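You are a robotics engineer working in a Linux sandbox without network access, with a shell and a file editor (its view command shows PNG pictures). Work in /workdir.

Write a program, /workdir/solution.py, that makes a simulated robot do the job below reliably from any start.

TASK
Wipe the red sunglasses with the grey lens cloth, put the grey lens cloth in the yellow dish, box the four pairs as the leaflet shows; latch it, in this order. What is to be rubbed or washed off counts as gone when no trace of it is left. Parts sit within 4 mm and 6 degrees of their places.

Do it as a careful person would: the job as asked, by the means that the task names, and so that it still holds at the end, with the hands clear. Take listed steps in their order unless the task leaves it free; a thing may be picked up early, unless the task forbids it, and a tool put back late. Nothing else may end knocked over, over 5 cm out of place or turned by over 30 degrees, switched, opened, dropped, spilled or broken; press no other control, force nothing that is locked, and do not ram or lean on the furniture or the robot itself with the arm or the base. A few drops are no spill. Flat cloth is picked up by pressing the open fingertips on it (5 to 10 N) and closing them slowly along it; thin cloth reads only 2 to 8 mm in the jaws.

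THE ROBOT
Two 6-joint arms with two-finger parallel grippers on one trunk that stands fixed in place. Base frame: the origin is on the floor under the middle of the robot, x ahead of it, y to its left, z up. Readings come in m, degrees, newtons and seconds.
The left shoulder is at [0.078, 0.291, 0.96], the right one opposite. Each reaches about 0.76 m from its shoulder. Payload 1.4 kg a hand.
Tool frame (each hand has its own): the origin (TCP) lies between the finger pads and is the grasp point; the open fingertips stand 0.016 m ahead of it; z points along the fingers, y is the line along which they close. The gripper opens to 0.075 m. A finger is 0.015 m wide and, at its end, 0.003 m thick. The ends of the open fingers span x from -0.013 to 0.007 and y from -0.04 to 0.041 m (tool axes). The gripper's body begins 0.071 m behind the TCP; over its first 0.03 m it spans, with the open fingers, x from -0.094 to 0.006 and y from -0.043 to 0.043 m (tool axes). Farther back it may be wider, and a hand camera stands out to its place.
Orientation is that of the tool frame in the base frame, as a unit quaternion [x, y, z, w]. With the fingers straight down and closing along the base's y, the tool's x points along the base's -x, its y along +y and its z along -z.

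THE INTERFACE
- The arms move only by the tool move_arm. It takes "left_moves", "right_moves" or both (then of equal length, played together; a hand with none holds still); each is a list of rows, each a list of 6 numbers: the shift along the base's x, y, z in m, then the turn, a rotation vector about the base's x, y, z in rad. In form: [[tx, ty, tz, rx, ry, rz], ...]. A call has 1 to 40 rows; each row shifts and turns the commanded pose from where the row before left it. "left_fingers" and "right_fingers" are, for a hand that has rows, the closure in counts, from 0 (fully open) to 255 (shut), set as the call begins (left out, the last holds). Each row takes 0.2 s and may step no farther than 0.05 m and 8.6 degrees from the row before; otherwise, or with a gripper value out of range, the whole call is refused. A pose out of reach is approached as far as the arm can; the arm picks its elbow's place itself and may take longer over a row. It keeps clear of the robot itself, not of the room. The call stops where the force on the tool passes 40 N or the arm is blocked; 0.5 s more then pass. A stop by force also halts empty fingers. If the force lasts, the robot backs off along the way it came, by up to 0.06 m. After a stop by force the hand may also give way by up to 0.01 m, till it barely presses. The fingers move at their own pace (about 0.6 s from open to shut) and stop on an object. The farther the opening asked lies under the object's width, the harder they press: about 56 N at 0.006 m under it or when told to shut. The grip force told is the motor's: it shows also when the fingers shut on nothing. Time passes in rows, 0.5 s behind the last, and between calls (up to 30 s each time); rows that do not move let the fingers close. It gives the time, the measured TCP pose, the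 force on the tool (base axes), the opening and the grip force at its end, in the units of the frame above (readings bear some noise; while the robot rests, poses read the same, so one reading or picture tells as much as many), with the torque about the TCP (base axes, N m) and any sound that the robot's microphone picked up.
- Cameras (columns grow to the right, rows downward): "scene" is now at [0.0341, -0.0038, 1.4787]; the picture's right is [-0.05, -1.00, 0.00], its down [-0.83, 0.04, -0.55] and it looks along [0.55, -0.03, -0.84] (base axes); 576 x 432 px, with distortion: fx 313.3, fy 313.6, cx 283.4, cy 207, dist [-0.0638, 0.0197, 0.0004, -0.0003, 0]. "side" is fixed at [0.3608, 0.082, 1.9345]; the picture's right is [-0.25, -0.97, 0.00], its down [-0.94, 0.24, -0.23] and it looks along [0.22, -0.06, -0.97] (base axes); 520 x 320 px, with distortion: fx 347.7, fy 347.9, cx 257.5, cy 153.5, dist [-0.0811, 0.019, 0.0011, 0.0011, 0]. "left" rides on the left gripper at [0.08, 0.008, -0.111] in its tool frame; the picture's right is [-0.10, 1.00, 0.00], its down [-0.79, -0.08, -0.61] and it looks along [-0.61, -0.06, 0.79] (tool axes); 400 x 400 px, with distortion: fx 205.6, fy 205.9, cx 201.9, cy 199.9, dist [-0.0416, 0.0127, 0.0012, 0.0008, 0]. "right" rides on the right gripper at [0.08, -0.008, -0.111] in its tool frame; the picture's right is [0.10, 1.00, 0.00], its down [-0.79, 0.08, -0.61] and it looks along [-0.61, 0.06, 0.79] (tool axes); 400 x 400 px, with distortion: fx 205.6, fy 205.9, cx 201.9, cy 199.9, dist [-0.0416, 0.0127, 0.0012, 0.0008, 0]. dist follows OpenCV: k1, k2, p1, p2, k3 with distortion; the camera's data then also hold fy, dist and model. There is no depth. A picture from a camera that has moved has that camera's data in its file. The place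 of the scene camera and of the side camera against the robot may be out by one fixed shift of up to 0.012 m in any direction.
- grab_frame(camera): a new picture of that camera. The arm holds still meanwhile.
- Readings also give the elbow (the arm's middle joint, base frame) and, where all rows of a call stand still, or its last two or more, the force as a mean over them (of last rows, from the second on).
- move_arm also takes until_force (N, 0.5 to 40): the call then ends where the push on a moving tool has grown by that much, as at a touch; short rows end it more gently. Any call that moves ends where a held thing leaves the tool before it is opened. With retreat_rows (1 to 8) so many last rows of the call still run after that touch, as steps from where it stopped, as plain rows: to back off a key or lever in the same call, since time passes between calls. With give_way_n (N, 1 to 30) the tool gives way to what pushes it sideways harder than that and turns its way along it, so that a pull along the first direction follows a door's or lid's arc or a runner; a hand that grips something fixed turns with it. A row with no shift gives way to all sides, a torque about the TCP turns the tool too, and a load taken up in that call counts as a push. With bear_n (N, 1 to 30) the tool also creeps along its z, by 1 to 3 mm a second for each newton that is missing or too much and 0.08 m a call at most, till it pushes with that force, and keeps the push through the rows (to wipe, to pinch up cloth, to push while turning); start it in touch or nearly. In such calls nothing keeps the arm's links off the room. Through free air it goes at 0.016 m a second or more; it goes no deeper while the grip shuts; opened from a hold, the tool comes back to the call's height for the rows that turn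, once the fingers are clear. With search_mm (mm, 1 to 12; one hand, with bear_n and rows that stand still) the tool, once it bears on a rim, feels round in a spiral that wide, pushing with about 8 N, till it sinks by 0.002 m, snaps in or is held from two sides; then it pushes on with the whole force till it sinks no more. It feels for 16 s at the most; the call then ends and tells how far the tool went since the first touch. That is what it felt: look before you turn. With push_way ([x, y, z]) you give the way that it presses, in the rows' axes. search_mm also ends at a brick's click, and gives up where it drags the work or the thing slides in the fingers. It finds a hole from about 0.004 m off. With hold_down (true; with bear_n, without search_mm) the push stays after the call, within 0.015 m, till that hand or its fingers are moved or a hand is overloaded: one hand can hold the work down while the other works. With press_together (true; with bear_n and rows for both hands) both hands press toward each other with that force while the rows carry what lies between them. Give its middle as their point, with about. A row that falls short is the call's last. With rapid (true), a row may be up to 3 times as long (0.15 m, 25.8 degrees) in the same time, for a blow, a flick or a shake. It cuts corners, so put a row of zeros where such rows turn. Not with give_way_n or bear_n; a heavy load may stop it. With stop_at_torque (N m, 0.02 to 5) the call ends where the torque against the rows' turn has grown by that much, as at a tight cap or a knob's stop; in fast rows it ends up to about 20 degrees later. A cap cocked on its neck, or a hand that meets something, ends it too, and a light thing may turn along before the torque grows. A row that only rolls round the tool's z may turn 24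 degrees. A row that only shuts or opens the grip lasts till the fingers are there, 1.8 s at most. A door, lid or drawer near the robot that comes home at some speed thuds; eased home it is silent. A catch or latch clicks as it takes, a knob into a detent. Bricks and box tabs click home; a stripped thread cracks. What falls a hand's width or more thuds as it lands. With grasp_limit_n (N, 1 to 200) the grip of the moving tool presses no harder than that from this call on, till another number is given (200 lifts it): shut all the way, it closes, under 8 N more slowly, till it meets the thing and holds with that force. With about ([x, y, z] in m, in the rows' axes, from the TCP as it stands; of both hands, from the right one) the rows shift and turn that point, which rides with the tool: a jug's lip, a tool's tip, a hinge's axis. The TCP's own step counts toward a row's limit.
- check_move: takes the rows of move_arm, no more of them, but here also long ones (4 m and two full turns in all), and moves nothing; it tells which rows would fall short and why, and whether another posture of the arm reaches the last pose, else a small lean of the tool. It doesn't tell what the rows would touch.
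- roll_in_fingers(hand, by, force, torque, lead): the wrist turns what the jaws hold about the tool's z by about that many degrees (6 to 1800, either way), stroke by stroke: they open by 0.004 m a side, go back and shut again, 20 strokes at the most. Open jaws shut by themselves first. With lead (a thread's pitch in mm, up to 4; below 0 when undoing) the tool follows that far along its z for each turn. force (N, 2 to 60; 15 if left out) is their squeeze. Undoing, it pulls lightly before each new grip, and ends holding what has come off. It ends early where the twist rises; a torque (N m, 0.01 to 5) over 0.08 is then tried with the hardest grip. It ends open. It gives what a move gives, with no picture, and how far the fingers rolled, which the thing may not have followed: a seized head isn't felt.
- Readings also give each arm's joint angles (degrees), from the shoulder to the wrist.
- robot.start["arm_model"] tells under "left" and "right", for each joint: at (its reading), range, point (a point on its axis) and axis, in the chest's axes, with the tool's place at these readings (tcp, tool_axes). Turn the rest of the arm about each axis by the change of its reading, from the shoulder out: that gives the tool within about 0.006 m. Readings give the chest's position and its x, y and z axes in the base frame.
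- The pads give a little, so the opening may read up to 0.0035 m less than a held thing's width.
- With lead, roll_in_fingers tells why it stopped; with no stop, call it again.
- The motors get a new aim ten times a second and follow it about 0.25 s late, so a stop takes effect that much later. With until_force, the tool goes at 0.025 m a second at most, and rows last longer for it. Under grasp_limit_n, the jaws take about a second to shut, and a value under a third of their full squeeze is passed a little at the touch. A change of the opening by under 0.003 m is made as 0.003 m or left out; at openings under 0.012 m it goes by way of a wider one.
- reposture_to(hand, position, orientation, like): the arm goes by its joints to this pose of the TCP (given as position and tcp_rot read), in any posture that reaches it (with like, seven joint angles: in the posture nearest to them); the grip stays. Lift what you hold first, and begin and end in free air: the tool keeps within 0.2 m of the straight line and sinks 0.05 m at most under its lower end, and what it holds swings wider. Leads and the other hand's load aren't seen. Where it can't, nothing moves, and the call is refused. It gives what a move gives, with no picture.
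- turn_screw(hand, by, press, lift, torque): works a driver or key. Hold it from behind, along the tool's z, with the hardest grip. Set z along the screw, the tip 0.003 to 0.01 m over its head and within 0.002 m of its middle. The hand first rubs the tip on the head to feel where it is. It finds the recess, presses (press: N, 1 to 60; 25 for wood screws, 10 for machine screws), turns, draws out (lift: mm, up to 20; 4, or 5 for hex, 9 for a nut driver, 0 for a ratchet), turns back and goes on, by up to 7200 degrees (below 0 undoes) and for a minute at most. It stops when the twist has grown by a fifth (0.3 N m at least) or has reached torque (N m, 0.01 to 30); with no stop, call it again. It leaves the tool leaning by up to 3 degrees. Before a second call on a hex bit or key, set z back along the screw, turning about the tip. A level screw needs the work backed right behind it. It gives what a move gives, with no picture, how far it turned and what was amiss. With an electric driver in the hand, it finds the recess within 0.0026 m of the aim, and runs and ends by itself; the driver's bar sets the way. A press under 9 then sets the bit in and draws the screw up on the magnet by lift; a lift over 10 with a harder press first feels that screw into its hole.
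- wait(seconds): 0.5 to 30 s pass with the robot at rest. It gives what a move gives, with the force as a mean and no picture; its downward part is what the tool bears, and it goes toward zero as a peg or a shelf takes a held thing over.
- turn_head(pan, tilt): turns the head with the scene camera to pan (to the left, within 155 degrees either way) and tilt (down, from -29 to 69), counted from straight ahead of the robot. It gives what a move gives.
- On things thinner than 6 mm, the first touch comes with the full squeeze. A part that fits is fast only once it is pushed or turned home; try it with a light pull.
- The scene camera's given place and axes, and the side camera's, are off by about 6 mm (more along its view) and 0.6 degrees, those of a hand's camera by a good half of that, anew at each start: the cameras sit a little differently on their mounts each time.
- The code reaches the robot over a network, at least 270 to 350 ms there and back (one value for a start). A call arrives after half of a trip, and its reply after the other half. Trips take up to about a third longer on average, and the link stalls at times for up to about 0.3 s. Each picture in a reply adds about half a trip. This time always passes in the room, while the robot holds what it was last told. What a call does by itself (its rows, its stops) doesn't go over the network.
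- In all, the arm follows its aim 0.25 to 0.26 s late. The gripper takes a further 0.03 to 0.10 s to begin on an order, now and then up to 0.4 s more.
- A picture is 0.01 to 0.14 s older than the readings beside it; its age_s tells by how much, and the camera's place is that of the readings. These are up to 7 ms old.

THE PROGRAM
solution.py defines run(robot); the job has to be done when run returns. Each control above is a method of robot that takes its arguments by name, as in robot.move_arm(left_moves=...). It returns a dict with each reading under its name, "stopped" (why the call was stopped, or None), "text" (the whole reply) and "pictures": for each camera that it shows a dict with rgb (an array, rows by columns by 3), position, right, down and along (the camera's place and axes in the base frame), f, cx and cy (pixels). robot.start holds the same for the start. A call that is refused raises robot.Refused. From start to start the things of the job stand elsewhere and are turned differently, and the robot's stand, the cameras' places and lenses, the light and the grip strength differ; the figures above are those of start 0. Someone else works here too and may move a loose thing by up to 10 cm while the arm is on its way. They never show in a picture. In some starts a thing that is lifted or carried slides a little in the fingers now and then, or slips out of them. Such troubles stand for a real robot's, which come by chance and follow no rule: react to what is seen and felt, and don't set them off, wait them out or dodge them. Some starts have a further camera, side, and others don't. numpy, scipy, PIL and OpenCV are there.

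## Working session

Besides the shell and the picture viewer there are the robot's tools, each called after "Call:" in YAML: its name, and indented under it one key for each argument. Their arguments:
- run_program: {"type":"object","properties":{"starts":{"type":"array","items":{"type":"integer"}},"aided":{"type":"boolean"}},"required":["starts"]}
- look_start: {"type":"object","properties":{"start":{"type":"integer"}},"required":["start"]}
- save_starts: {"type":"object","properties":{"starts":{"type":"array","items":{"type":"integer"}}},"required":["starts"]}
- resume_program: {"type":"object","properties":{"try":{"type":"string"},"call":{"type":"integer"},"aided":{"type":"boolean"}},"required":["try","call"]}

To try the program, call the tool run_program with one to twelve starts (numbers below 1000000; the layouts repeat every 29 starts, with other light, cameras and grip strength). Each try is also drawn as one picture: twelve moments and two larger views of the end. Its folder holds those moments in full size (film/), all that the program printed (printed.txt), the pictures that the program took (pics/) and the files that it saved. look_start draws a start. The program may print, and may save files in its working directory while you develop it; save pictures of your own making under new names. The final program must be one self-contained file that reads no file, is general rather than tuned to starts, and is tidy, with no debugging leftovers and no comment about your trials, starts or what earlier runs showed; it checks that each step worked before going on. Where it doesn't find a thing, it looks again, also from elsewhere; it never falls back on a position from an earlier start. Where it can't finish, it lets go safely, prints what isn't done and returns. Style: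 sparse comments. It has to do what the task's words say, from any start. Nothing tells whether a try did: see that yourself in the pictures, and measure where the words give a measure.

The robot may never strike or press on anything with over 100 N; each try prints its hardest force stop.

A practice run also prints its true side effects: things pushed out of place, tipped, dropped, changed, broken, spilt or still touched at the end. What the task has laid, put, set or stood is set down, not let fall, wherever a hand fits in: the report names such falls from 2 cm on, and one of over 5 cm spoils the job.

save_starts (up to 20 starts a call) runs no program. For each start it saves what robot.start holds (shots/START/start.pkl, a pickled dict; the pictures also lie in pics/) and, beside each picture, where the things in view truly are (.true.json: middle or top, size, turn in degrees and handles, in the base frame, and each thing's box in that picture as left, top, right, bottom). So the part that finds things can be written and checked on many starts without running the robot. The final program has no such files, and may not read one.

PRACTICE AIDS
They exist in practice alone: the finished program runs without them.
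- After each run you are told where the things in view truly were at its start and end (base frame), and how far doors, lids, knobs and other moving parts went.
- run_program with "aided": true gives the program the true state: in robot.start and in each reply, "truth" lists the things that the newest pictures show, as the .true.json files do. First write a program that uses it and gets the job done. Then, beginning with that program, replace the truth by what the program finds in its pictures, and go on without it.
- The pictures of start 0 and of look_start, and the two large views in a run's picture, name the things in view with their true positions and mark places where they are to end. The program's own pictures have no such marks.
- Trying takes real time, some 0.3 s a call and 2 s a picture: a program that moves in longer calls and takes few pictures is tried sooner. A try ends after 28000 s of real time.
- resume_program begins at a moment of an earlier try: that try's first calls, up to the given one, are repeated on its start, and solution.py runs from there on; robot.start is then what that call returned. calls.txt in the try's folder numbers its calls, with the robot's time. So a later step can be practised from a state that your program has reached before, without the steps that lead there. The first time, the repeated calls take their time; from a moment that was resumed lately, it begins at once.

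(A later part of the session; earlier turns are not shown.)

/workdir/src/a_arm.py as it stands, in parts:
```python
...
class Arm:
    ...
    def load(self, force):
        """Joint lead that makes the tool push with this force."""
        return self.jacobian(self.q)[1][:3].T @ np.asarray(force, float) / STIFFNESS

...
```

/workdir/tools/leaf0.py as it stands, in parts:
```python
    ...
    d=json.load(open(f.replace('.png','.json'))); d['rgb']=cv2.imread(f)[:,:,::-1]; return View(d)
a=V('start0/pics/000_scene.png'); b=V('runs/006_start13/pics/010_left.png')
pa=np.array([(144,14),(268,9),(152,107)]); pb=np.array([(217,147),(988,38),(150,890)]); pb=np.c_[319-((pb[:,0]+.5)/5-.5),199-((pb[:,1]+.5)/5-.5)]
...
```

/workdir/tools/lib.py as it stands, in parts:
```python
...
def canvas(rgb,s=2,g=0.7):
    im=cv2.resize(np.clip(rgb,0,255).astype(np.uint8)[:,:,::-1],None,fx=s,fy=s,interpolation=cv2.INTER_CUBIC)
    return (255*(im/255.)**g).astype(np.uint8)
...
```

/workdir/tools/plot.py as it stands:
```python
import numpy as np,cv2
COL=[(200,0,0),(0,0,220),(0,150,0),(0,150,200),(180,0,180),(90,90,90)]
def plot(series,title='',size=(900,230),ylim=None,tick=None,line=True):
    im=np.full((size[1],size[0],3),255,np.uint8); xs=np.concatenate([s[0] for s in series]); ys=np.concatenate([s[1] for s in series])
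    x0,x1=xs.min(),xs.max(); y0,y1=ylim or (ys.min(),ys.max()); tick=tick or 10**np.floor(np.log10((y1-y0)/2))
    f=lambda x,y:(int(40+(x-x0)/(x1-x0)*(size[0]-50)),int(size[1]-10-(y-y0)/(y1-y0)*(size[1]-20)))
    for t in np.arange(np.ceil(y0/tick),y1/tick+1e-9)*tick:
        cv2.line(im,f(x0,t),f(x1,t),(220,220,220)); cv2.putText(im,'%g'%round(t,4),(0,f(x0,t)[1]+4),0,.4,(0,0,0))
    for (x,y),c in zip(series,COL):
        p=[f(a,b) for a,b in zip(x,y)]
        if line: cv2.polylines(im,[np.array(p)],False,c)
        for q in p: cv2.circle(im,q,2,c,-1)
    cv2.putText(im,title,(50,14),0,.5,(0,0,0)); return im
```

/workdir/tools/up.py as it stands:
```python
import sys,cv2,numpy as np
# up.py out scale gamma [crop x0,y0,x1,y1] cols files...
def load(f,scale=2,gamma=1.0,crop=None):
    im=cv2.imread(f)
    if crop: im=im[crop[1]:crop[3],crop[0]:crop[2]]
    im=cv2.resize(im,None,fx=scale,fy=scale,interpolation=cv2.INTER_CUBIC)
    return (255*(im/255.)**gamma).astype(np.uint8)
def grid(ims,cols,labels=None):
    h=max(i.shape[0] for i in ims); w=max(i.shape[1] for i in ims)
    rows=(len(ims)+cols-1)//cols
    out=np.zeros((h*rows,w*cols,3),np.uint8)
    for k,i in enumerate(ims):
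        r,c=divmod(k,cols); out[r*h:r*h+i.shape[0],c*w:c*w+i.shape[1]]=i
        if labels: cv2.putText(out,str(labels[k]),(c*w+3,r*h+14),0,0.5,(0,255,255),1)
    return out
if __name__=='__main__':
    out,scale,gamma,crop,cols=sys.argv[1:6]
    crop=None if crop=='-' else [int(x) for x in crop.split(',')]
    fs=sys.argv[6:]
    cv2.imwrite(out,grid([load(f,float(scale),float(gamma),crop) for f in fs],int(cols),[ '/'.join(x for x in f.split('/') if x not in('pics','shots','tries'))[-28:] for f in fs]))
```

View /tmp/a.png

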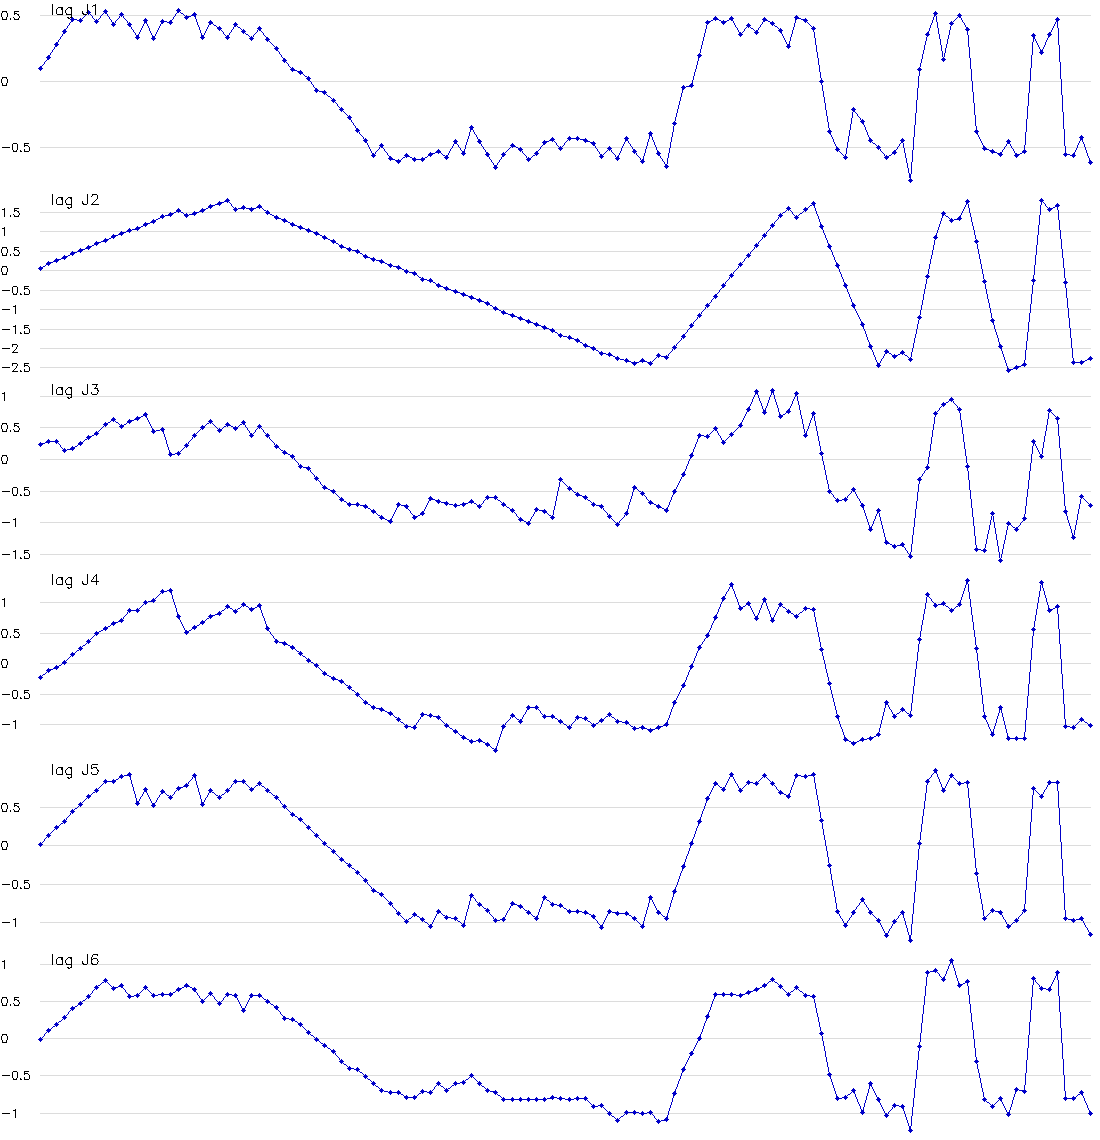

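```bash
cd /workdir/tools; python3 -c "
from plot import *
r=np.load('../runs/041_start0/rec.npy'); n=np.arange(len(r))
g=[(r[:,0]==a)|(r[:,0]==b) for a,b in((.1,-.1),(.3,-.6),(1.2,-1.2),(2.4,-2.4))]
cv2.imwrite('/tmp/a.png',np.concatenate([plot([(r[k,3+j],r[k,2]-r[k,3+j]) for k in g],'lag vs q J%d'%(j+1),(1300,270),tick=.5) for j in range(4)]))
np.set_printoptions(precision=2,suppress=True,linewidth=220)
print(r[:78,5]); print(r[:78,4])
import pickle
L=pickle.load(open('../runs/041_start0/log.pkl','rb')); print(L[20]['text']); print(np.diff([e['clock'] for e in L[4:40]]))
"
```

```text
[-0.14 -0.09  0.01  0.26  0.33  0.34  0.34  0.39  0.34  0.36  0.58  0.6   0.64  0.69  1.06  1.12  1.62  1.71  1.69  1.62  1.59  1.6   1.84  1.84  2.01  2.01  2.32  2.28  2.32  2.39  2.38  2.35  2.41  2.33  2.41  2.44
  2.4   2.43  2.41  2.31  2.25  2.23  2.22  2.19  1.82  1.74  1.81  1.65  1.31  1.27  1.2   1.12  1.01  0.86  0.85  0.6   0.51  0.51  0.51  0.55  0.52  0.19  0.13  0.12 -0.59 -0.55 -0.55 -0.6  -0.59 -0.66 -0.59 -0.58
 -0.84 -1.36 -1.37 -1.32 -1.36 -1.4 ]
[0.03 0.02 0.04 0.07 0.05 0.07 0.09 0.1  0.13 0.13 0.14 0.16 0.21 0.21 0.22 0.21 0.26 0.24 0.48 0.52 0.54 0.54 0.56 0.59 0.94 0.96 1.12 1.14 1.2  1.24 1.21 1.22 1.19 1.17 1.15 1.15 1.14 1.17 1.14 1.12 1.13 1.11 1.06
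 1.06 1.01 1.03 0.97 1.03 0.95 0.99 0.95 0.93 0.92 0.88 0.87 0.86 0.88 0.87 0.86 0.83 0.81 0.77 0.77 0.74 0.77 0.72 0.69 0.72 0.71 0.72 0.66 0.65 0.61 0.58 0.41 0.38 0.09 0.02]
clock: 34.0
left_position: [0.4349, -0.0, 0.8872]
left_tcp_rot: [0.682, 0.69, -0.183, 0.157]
left_contact_force: [-1.8, 2.5, 0.2]
left_mean force: [0.6, 0.32, 1.6]
left_torque: [-0.06, -0.05, -0.02]
left_grip_width: 0.0749
left_finger_force: 0.0
left_joint angles: [34.4, 40.8, 0.0, 70.5, 53.6, 66.2, -51.7]
left_elbow: [0.2191, 0.1909, 1.1599]
right_position: [0.2792, -0.3606, 0.9707]
right_tcp_rot: [0.003, 1.0, 0.0, -0.002]
right_contact_force: [-3.9, 1.6, -2.3]
right_mean force: [-3.23, 0.98, -2.06]
right_torque: [-0.06, -0.02, -0.04]
right_grip_width: 0.0749
right_finger_force: 0.1
right_joint angles: [-13.0, -0.2, 0.0, 106.9, 73.5, 90.1, -12.7]
right_elbow: [0.0791, -0.3042, 1.224]
left joints allow a turn about the tool's z of: [60.0, -170.0]
chest position: [0.0, -0.0001, 0.96]
chest axes: [[1.0, 0.0, 0.0], [0.0, 1.0, 0.0], [0.0, 0.0, 1.0]]
head pan, tilt: [-2.7, 56.6]
[1.4 1.4 1.5 1.5 1.4 1.5 1.5 1.4 1.5 1.6 1.5 1.5 1.5 1.5 1.4 1.5 1.4 1.5 1.4 1.5 1.4 1.4 1.5 1.5 1.4 1.5 1.4 1.5 1.5 1.5 1.5 1.4 1.4 1.5 1.5]
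```

View /tmp/a.png

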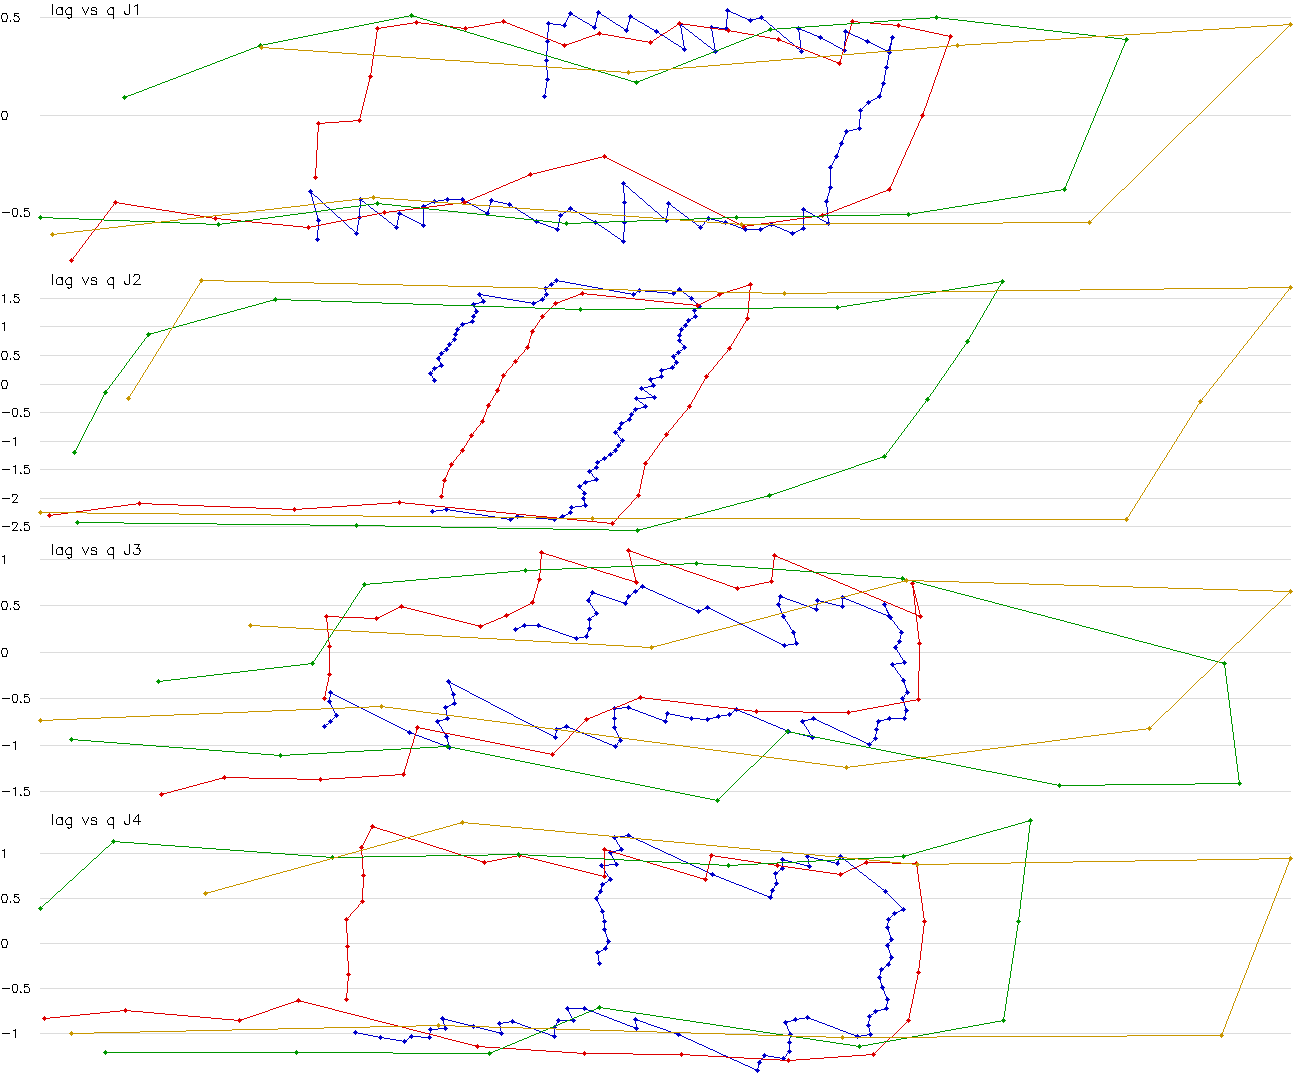

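```bash
cd /workdir/runs; for s in 0 4 11 12; do grep -A1 " clasp " 040_start$s/out.txt | grep -v SETB | head -2 | cut -c1-150; done; grep -n "SETBACK\|DOUBT\| last \|lid marks" 040_start0/out.txt | cut -c1-230 | tail -14; cd ../tools; cat > t.py <<'E'
from lib import *
ims=[]
for s in (0,4,11,12):
    f=sorted(glob.glob(f'../runs/040_start{s}/f*_clasp.jpg'))[0]; ims.append(cv2.imread(f)[100:550,150:650])
    ims.append(canvas(cv2.imread(f.replace('/f0','/p0').replace('clasp.jpg','left.png'))[:,:,::-1])[100:550,150:650])
cv2.imwrite('/tmp/a.png',grid(ims,4))
E
python3 t.py
```

```text
355 clasp 20/0.83
[-0.      0.0018 -0.0001  0.0902] lid(0) -0.0 clasp(0) 0.0 box(0) ([0.486, 0.0, 0.769], -90.0, 0) board(0) ([0.487, 0.0, 0.751], -90.0, 0)
219 clasp 17/0.71
[ 0.0001  0.0028 -0.0001  0.102 ] lid(0) -0.0 clasp(0) 0.5 box(0) ([0.487, 0.0, 0.769], -90.0, 0) board(0) ([0.487, 0.0, 0.751], -90.0, 0)
305 clasp 19/0.79
[-0.0001  0.0014 -0.0001  0.1241] lid(0) -0.0 clasp(0) 1.2 box(0) ([0.437, 0.0, 0.769], -90.0, 0) board(0) ([0.437, 0.0, 0.751], -90.0, 0)
207 clasp 18/0.75
[-0.0001  0.0019 -0.0001  0.1116] lid(0) -0.0 clasp(0) 0.0 box(0) ([0.437, 0.05, 0.769], -90.0, 0) board(0) ([0.437, 0.05, 0.751], -90.0, 0)
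92:SETBACK 158 the orange pair has been moved ['line 1253, in box_pair', 'line 977, in take']
99:169 last 125/0.87 orange rel box [-60.9 371.6  -0.4] [-0.  0. -0.] folds [-0. -0.] | TRUE(0) [-63. 365.  22.] yaw 0.0 tilt 0 folds [0.0, 0.0]
130:209 last 81/0.59 white rel box [ -65.1 -369.     0. ] [ 0.   0.  -0.3] folds [-1. -0.] | TRUE(0) [ -60. -370.   23.] yaw 0.0 tilt 0 folds [0.0, 0.0]
133:213 scene 52/0.71 box 16/37 surprise [ 0.5  0.  -0.8] [ 0.  -0.1 -0. ] box [ 0.4911 -0.0095  0.7613 -0.1274] DOUBT 0.012 False
145:229 scene 120/0.69 box 91/145 surprise [ 0.1 -0.1 -0.2] [-0.  0. -0.] box [ 0.4787 -0.0062  0.7611 -0.0005] DOUBT 0.004 False
161:251 last 103/0.75 red rel box [-58.9 196.5   1.4] [ 0.1  0.1 -0.1] folds [ 2. -1.] | TRUE(0) [-60. 195.  23.] yaw 0.0 tilt 0 folds [0.0, 0.0]
164:255 scene 110/0.54 box 72/154 surprise [-0.1 -0.  -0.3] [ 0.1  0.  -0.1] box [ 0.4826 -0.0055  0.7601  0.0087] DOUBT 0.004 False
199:lid marks 0.81531537
202:332 scene 24/0.30 box 24/59 surprise [-0. -0. -0.] [ 0.  0. -0.] box [ 0.477  -0.0065  0.7602  0.0055] DOUBT 0.012 True
203:SETBACK 332 the box doesn't show as it should ['line 1311, in latch', 'line 1304, in view_clasp', 'line 852, in look_at_box']
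204:lid marks 0.79548603
206:344 scene 20/0.26 box 20/57 surprise [-0.1 -0.  -0. ] [ 0.  0. -0.] box [ 0.477  -0.0068  0.7604  0.0057] DOUBT 0.012 True
207:SETBACK 344 the box doesn't show as it should ['line 1311, in latch', 'line 1304, in view_clasp', 'line 852, in look_at_box']
208:lid marks 0.80969304
```

View /tmp/a.png

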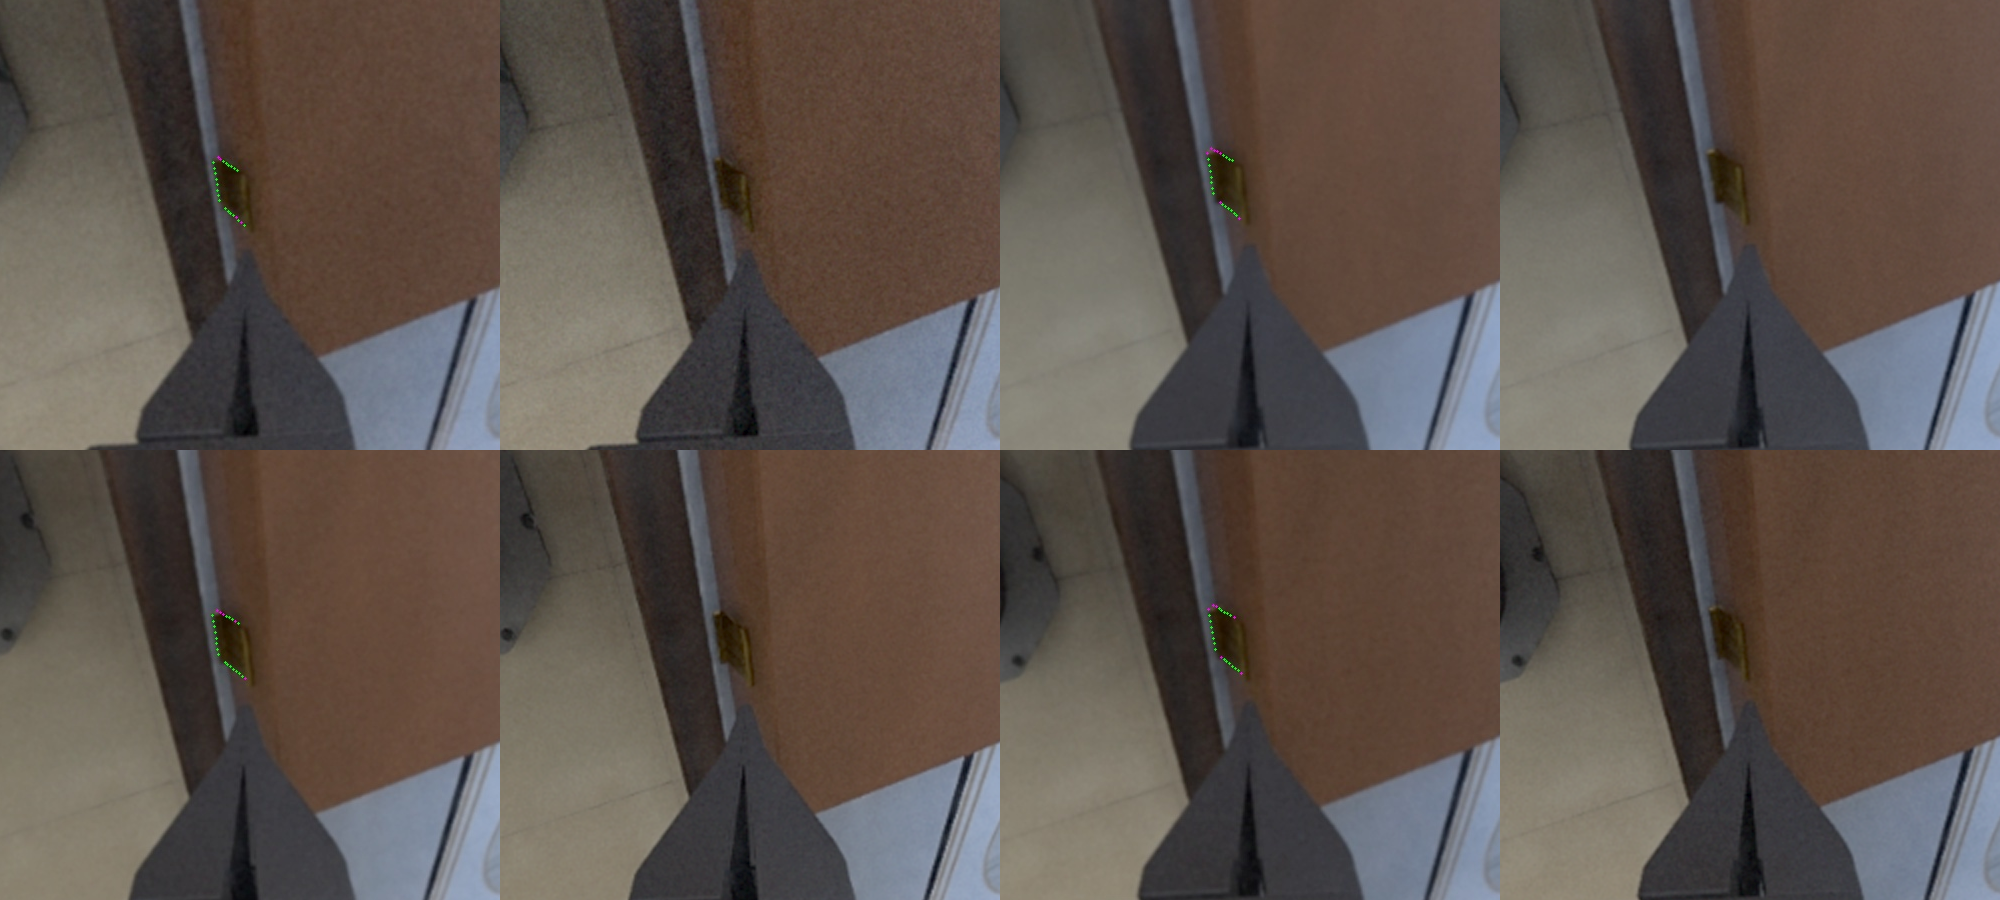

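```bash
cd /workdir/runs; sed -n '85,101p' 040_start0/out.txt | cut -c1-190; grep -h " last \| near " 040_start*/out.txt | sed 's/\[ */[/g; s/  */ /g' | awk '{print $2,$3,$4,$7,$8,$9}' | paste - - - - | head -14; cd ../tools;  python3 up.py /tmp/a.png 0.8 1 - 3 ../runs/040_start0/f0332_scene.jpg ../runs/040_start0/f0213_scene.jpg ../runs/040_start0/f0158_last.jpg
```

```text
   off [-2.3 -0.2  0.4] [ 0.1 -0.1  0.7]
== state step4 call 154
156 scene 39/0.72 box 3/10 surprise [-0.   2.8 -1. ] [0.1 0.2 0.3] box [ 0.4777 -0.0017  0.7591  0.0091]
156 near 136/0.94 orange rel box [-61.6 363.    0.2] [ 0.   0.1 -0.3] folds [-1. -1.] | TRUE(0) [-63. 365.  22.] yaw 0.0 tilt 0 folds [0.0, 0.0]
grasp 30 [0. 0. 0.]
158 scene 74/0.65 box 28/64 surprise [-3.4 -0.4  0.1] [-0.5  0.4  0.7] box [ 0.4779 -0.002   0.7584  0.0084]
158 last 113/0.86 orange rel box [-61.9 370.9   0.6] [0.  0.1 0.1] folds [ 1. -0.] | TRUE(0) [-63. 365.  22.] yaw 0.0 tilt 0 folds [0.0, 0.0]
SETBACK 158 the orange pair has been moved ['line 1253, in box_pair', 'line 977, in take']
box scan [ 0.476 -0.01   0.75   0.02 ] 0.1485394
164 scene 261/0.86 box 204/245 surprise [ 0.7 -0.6 -0. ] [-0.1 -0.1  0.1] box [ 0.4771 -0.0034  0.7582  0.0094]
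167 scene 58/0.97 box 10/12 surprise [-0.4  0.2 -0.2] [-0.   0.1 -0. ] box [ 0.4772 -0.0032  0.7584  0.0092]
167 near 137/0.91 orange rel box [-60.6 365.8   0.1] [ 0.   0.1 -0.3] folds [-0. -0.] | TRUE(0) [-63. 365.  22.] yaw 0.0 tilt 0 folds [0.0, 0.0]
grasp 24 [0. 0. 0.]
169 scene 47/0.84 box 0/5 surprise [-1.1 -0.1 -0. ] [-0.   0.1 -0.1] box [ 0.4774 -0.0032  0.7589  0.0085]
169 last 125/0.87 orange rel box [-60.9 371.6  -0.4] [-0.  0. -0.] folds [-0. -0.] | TRUE(0) [-63. 365.  22.] yaw 0.0 tilt 0 folds [0.0, 0.0]
grasp err [ 0.2 -0.7  0.9] mm [-0.1 -0.  -0.1] deg
width 0.0032
near 91/0.75 green [-60.9 -194.8 0.	last 103/0.69 green [-60.9 -192.7 -1.3]	near 136/0.94 orange [-61.6 363. 0.2]	last 113/0.86 orange [-61.9 370.9 0.6]
near 137/0.91 orange [-60.6 365.8 0.1]	last 125/0.87 orange [-60.9 371.6 -0.4]	near 115/0.94 white [-64.3 -369.5 -0.	last 81/0.59 white [-65.1 -369. 0.
near 146/0.97 red [-58.8 195.4 0.1]	last 103/0.75 red [-58.9 196.5 1.4]	near 104/0.82 green [-61.2 -195.1 0.1]	last 97/0.68 green [-61.5 -194.8 1.1]
near 121/0.97 orange [-64.5 366.6 0.1]	last 119/0.85 orange [-64.3 367.2 0.8]	near 105/0.83 green [-61.2 -195.2 0.1]	last 102/0.69 green [-61.3 -194.6 0.2]
near 138/0.93 orange [-64.5 365.8 0.1]	last 116/0.85 orange [-64.6 368.4 -0.2]	near 114/0.90 white [-60.9 -366.4 0.1]	last 85/0.62 TRIES rel box [-61.5
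near 142/0.93 red [-60.8 195. -0.	last 107/0.75 red [-60.6 195.5 0.6]	near 103/0.77 green [-60.9 -195.4 0.	last 102/0.68 green [-61.2 -193.9 0.
near 122/0.93 orange [-64.5 365.2 0.1]	last 131/0.87 orange [-64.5 364.4 0.	near 115/0.88 white [-62.1 -371.5 0.1]	last 86/0.61 white [-62.7 -371. 0.5]
near 120/0.89 red [-60.5 194.5 -0.2]	last 109/0.74 red [-60.7 196.8 0.4]	near 102/0.80 green [-60.9 -195.4 0.1]	last 98/0.69 green [-61. -195.8 1.8]
near 118/0.95 orange [-64.4 366.1 0.1]	last 102/0.80 orange [-64.8 371.4 1.3]	near 107/0.84 green [-61. -195.2 -0.	last 110/0.71 green [-61.1 -195.9 0.5]
near 123/0.95 orange [-64.2 365.9 0.1]	last 117/0.81 orange [-66.3 366.3 0.9]	near 119/0.93 white [-61.5 -372.3 0.	last 105/0.74 white [-62.1 -371.8 0.2]
near 120/0.85 red [-60.5 194.9 -0.2]	last 98/0.73 red [-60.8 195.7 0.2]	near 122/0.87 green [-60.8 -194.8 0.	last 94/0.66 green [-61.1 -194.3 1.
near 128/0.88 orange [-63.2 365.1 0.3]	last 125/0.85 orange [-63.6 368.9 0.6]	near 119/0.83 green [-61. -195. -0.]	last 115/0.75 green [-61.3 -193.3 -0.3]
near 126/0.93 orange [-64.6 365.5 0.1]	last 128/0.90 orange [-64.8 364.7 0.	near 134/0.94 orange [-63.7 363.8 0.1]	last 123/0.89 orange [-63.8 364.4 0.1]
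```

View /tmp/a.png

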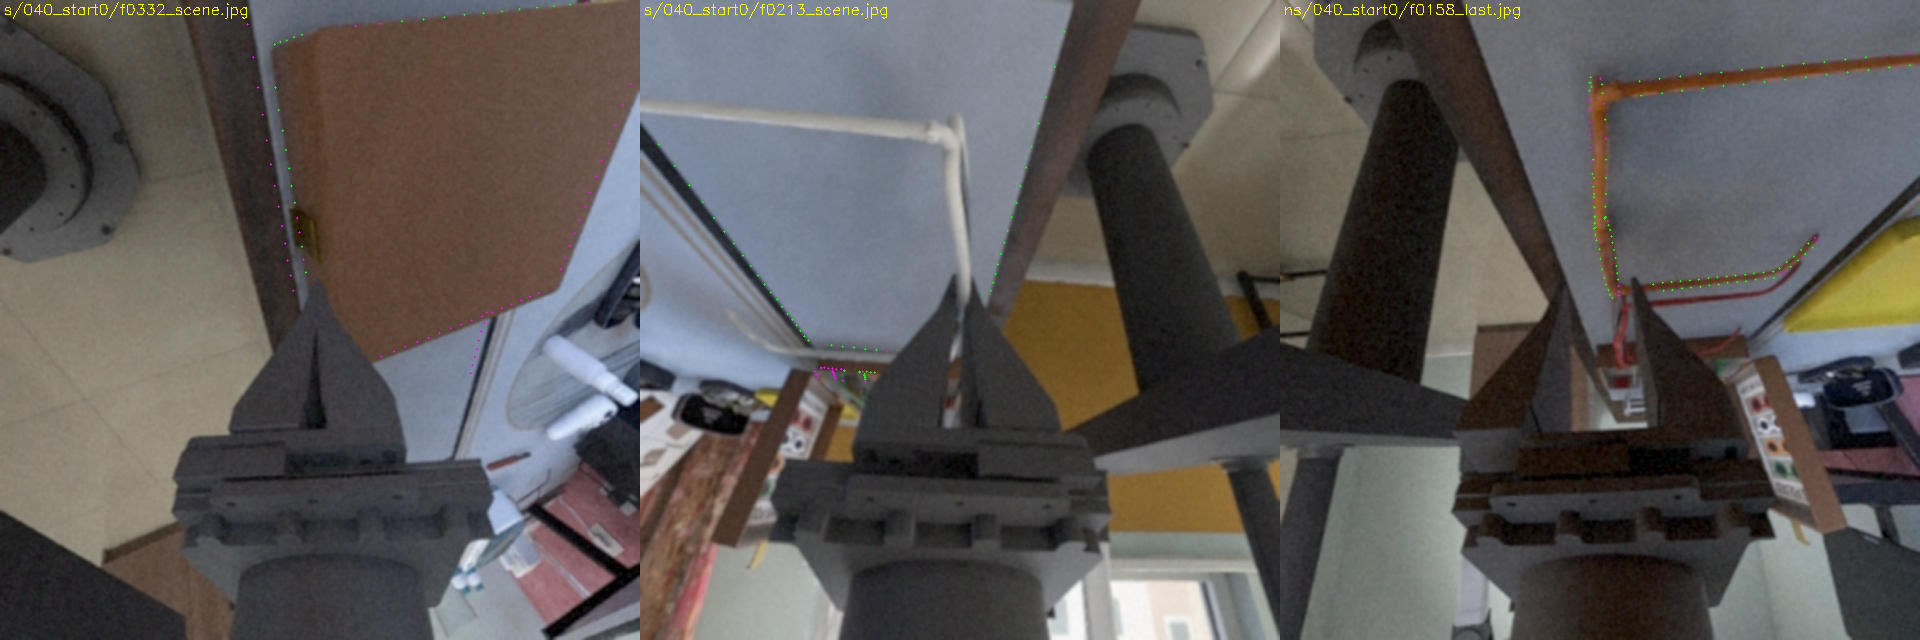

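```bash
cd /workdir/runs; python3 - <<'E'
import re,glob
for d in sorted(glob.glob('040_start*')):
    o=''
    for l in open(d+'/out.txt'):
        l=re.sub(r'\s+',' ',l).replace('[ ','[').replace(' ]',']')
        m=re.search(r' (near|last) .*?(\w+) rel box \[(.*?)\]',l)
        if m:
            v=list(map(float,m[3].split()))
            if m[1]=='near': n=v
            else: o+='\n%s %s last-near %.1f %.1f %.1f'%(d[9:],m[2],*[a-b for a,b in zip(v,n)])
        if 'in hand change' in l: o+=' |'+l.split('change')[1].replace(' mm','').replace(' deg','')
    print(o,end='')
E
```

```text
0 green last-near 0.0 2.1 -1.3 | [2.1 -1.3 -0.8] [-0.3 4.9 -0.3]  | [-0.7 3.1 -2.6] [3.2 1.4 0.6] 
0 orange last-near -0.3 7.9 0.4
0 orange last-near -0.3 5.8 -0.5 | [1.5 -3.3 2.7] [1.3 1.6 1.2]  | [-0. -0.6 -0.4] [0. 0. 0.1] 
0 white last-near -0.8 0.5 0.0 | [1.2 -0.3 0.3] [-0. 1.8 1.1]  | [-0.2 0.6 0.1] [-1.8 0. -0.3] 
0 red last-near -0.1 1.1 1.3 | [1.2 -1.5 2.6] [-0.3 3.1 -1.3]  | [-0. -0.4 0.3] [1.1 0. 0.] 
10 green last-near -0.3 0.3 1.0 | [3.1 -0.5 1.1] [-0.4 3.9 0.5]  | [0. 0.2 0.2] [-0.5 0. 0.2] 
10 orange last-near 0.2 0.6 0.7 | [1.9 -1.5 1.9] [-0.2 3.4 -0.4]  | [0. -0.2 -0.] [0.9 0. -0.1] 
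11 green last-near -0.1 0.6 0.1 | [1.2 -0.1 0.6] [-0. 4.8 -0.1]  | [-0.2 1.2 0.1] [-0.2 -0. 0.1] 
11 orange last-near -0.1 2.6 -0.3 | [2.2 -0.6 0.3] [0.6 3.4 -0.3]  | [0.4 -0.8 -0.6] [-0.1 0. -0.7] 
11 white last-near -0.6 -0.8 0.7 | [0.5 0.7 0.8] [-0.1 3.6 0.5]  | [-0.2 0.6 -0.5] [-1.9 -0. -0.3] 
11 red last-near 0.2 0.5 0.6 | [0.7 -0.1 1.1] [-0.3 2.4 0.3]  | [0.4 -2. 1.9] [1.8 4.9 0.] 
12 green last-near -0.3 1.5 0.0 | [2.7 -0.5 0.7] [-0.1 4.6 1.]  | [0. 1.3 0.7] [-1.3 0. -0.2] 
12 orange last-near 0.0 -0.8 -0.1 | [3.4 0.3 -0.1] [1.2 0.3 0.]  | [-0.1 -0. -0.5] [0. 0. 0.] 
12 white last-near -0.6 0.5 0.4 | [1.3 -0.4 0.9] [0.4 2.4 1.4]  | [-0.2 0.6 0.7] [-1.1 0. -0.3] 
12 red last-near -0.2 2.3 0.6 | [1.8 -1.7 1.9] [0.3 2.2 -0.7]  | [-0.2 -0.6 0.2] [0.1 0. 0.2] 
3 green last-near -0.1 -0.4 1.7 | [2.4 0.5 1.6] [-0.1 4.5 0.8]  | [-0.2 0.1 1.] [0.3 0.1 -0.2] 
3 orange last-near -0.4 5.3 1.2 | [-0.9 -2.8 3.8] [0. 3.9 0.5]  | [-0.3 -0.3 -0.1] [0.8 0.1 0.2] 
4 green last-near -0.1 -0.7 0.5 | [0.9 0.3 1.2] [-0.2 4.8 -0.7]  | [-0. 0.7 0.1] [-1.5 0. -0.] 
4 orange last-near -2.1 0.4 0.8 | [2.2 -1.9 2.2] [0.3 3.1 -0.8]  | [0. -0.8 0.4] [1.1 0. -0.] 
4 white last-near -0.6 0.5 0.2 | [1.8 -0.7 -0.2] [-0.9 2.3 1.3]  | [1.9 2.7 3.4] [-3.7 1.7 -1.6] 
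4 red last-near -0.3 0.8 0.4 | [0.1 -1.3 1.3] [0.1 2.3 -0.5]  | [-0.2 -0.4 0.1] [0.8 0. 0.2] 
5 green last-near -0.3 0.5 1.0 | [1.4 -0.6 0.9] [-0.3 4.6 0.2]  | [1.1 1.1 -0.5] [1. 1.7 -0.4] 
5 orange last-near -0.4 3.8 0.3 | [2.3 -1. 1.6] [-0.3 2.8 -1.5]  | [0.2 -0.8 1.3] [0. 0.1 0.2] 
6 green last-near -0.3 1.7 -0.3 | [2.6 -0.2 0.2] [0. 4.7 0.1]  | [-0.2 0.9 -0.2] [-1.5 0. -0.1] 
6 orange last-near -0.2 -0.8 -0.1
6 orange last-near -0.1 0.6 0.0 | [4.1 -0.2 0.2] [0.9 1.2 0.4]  | [-0.1 0.2 -0.7] [0. 0. -0.2] 
```

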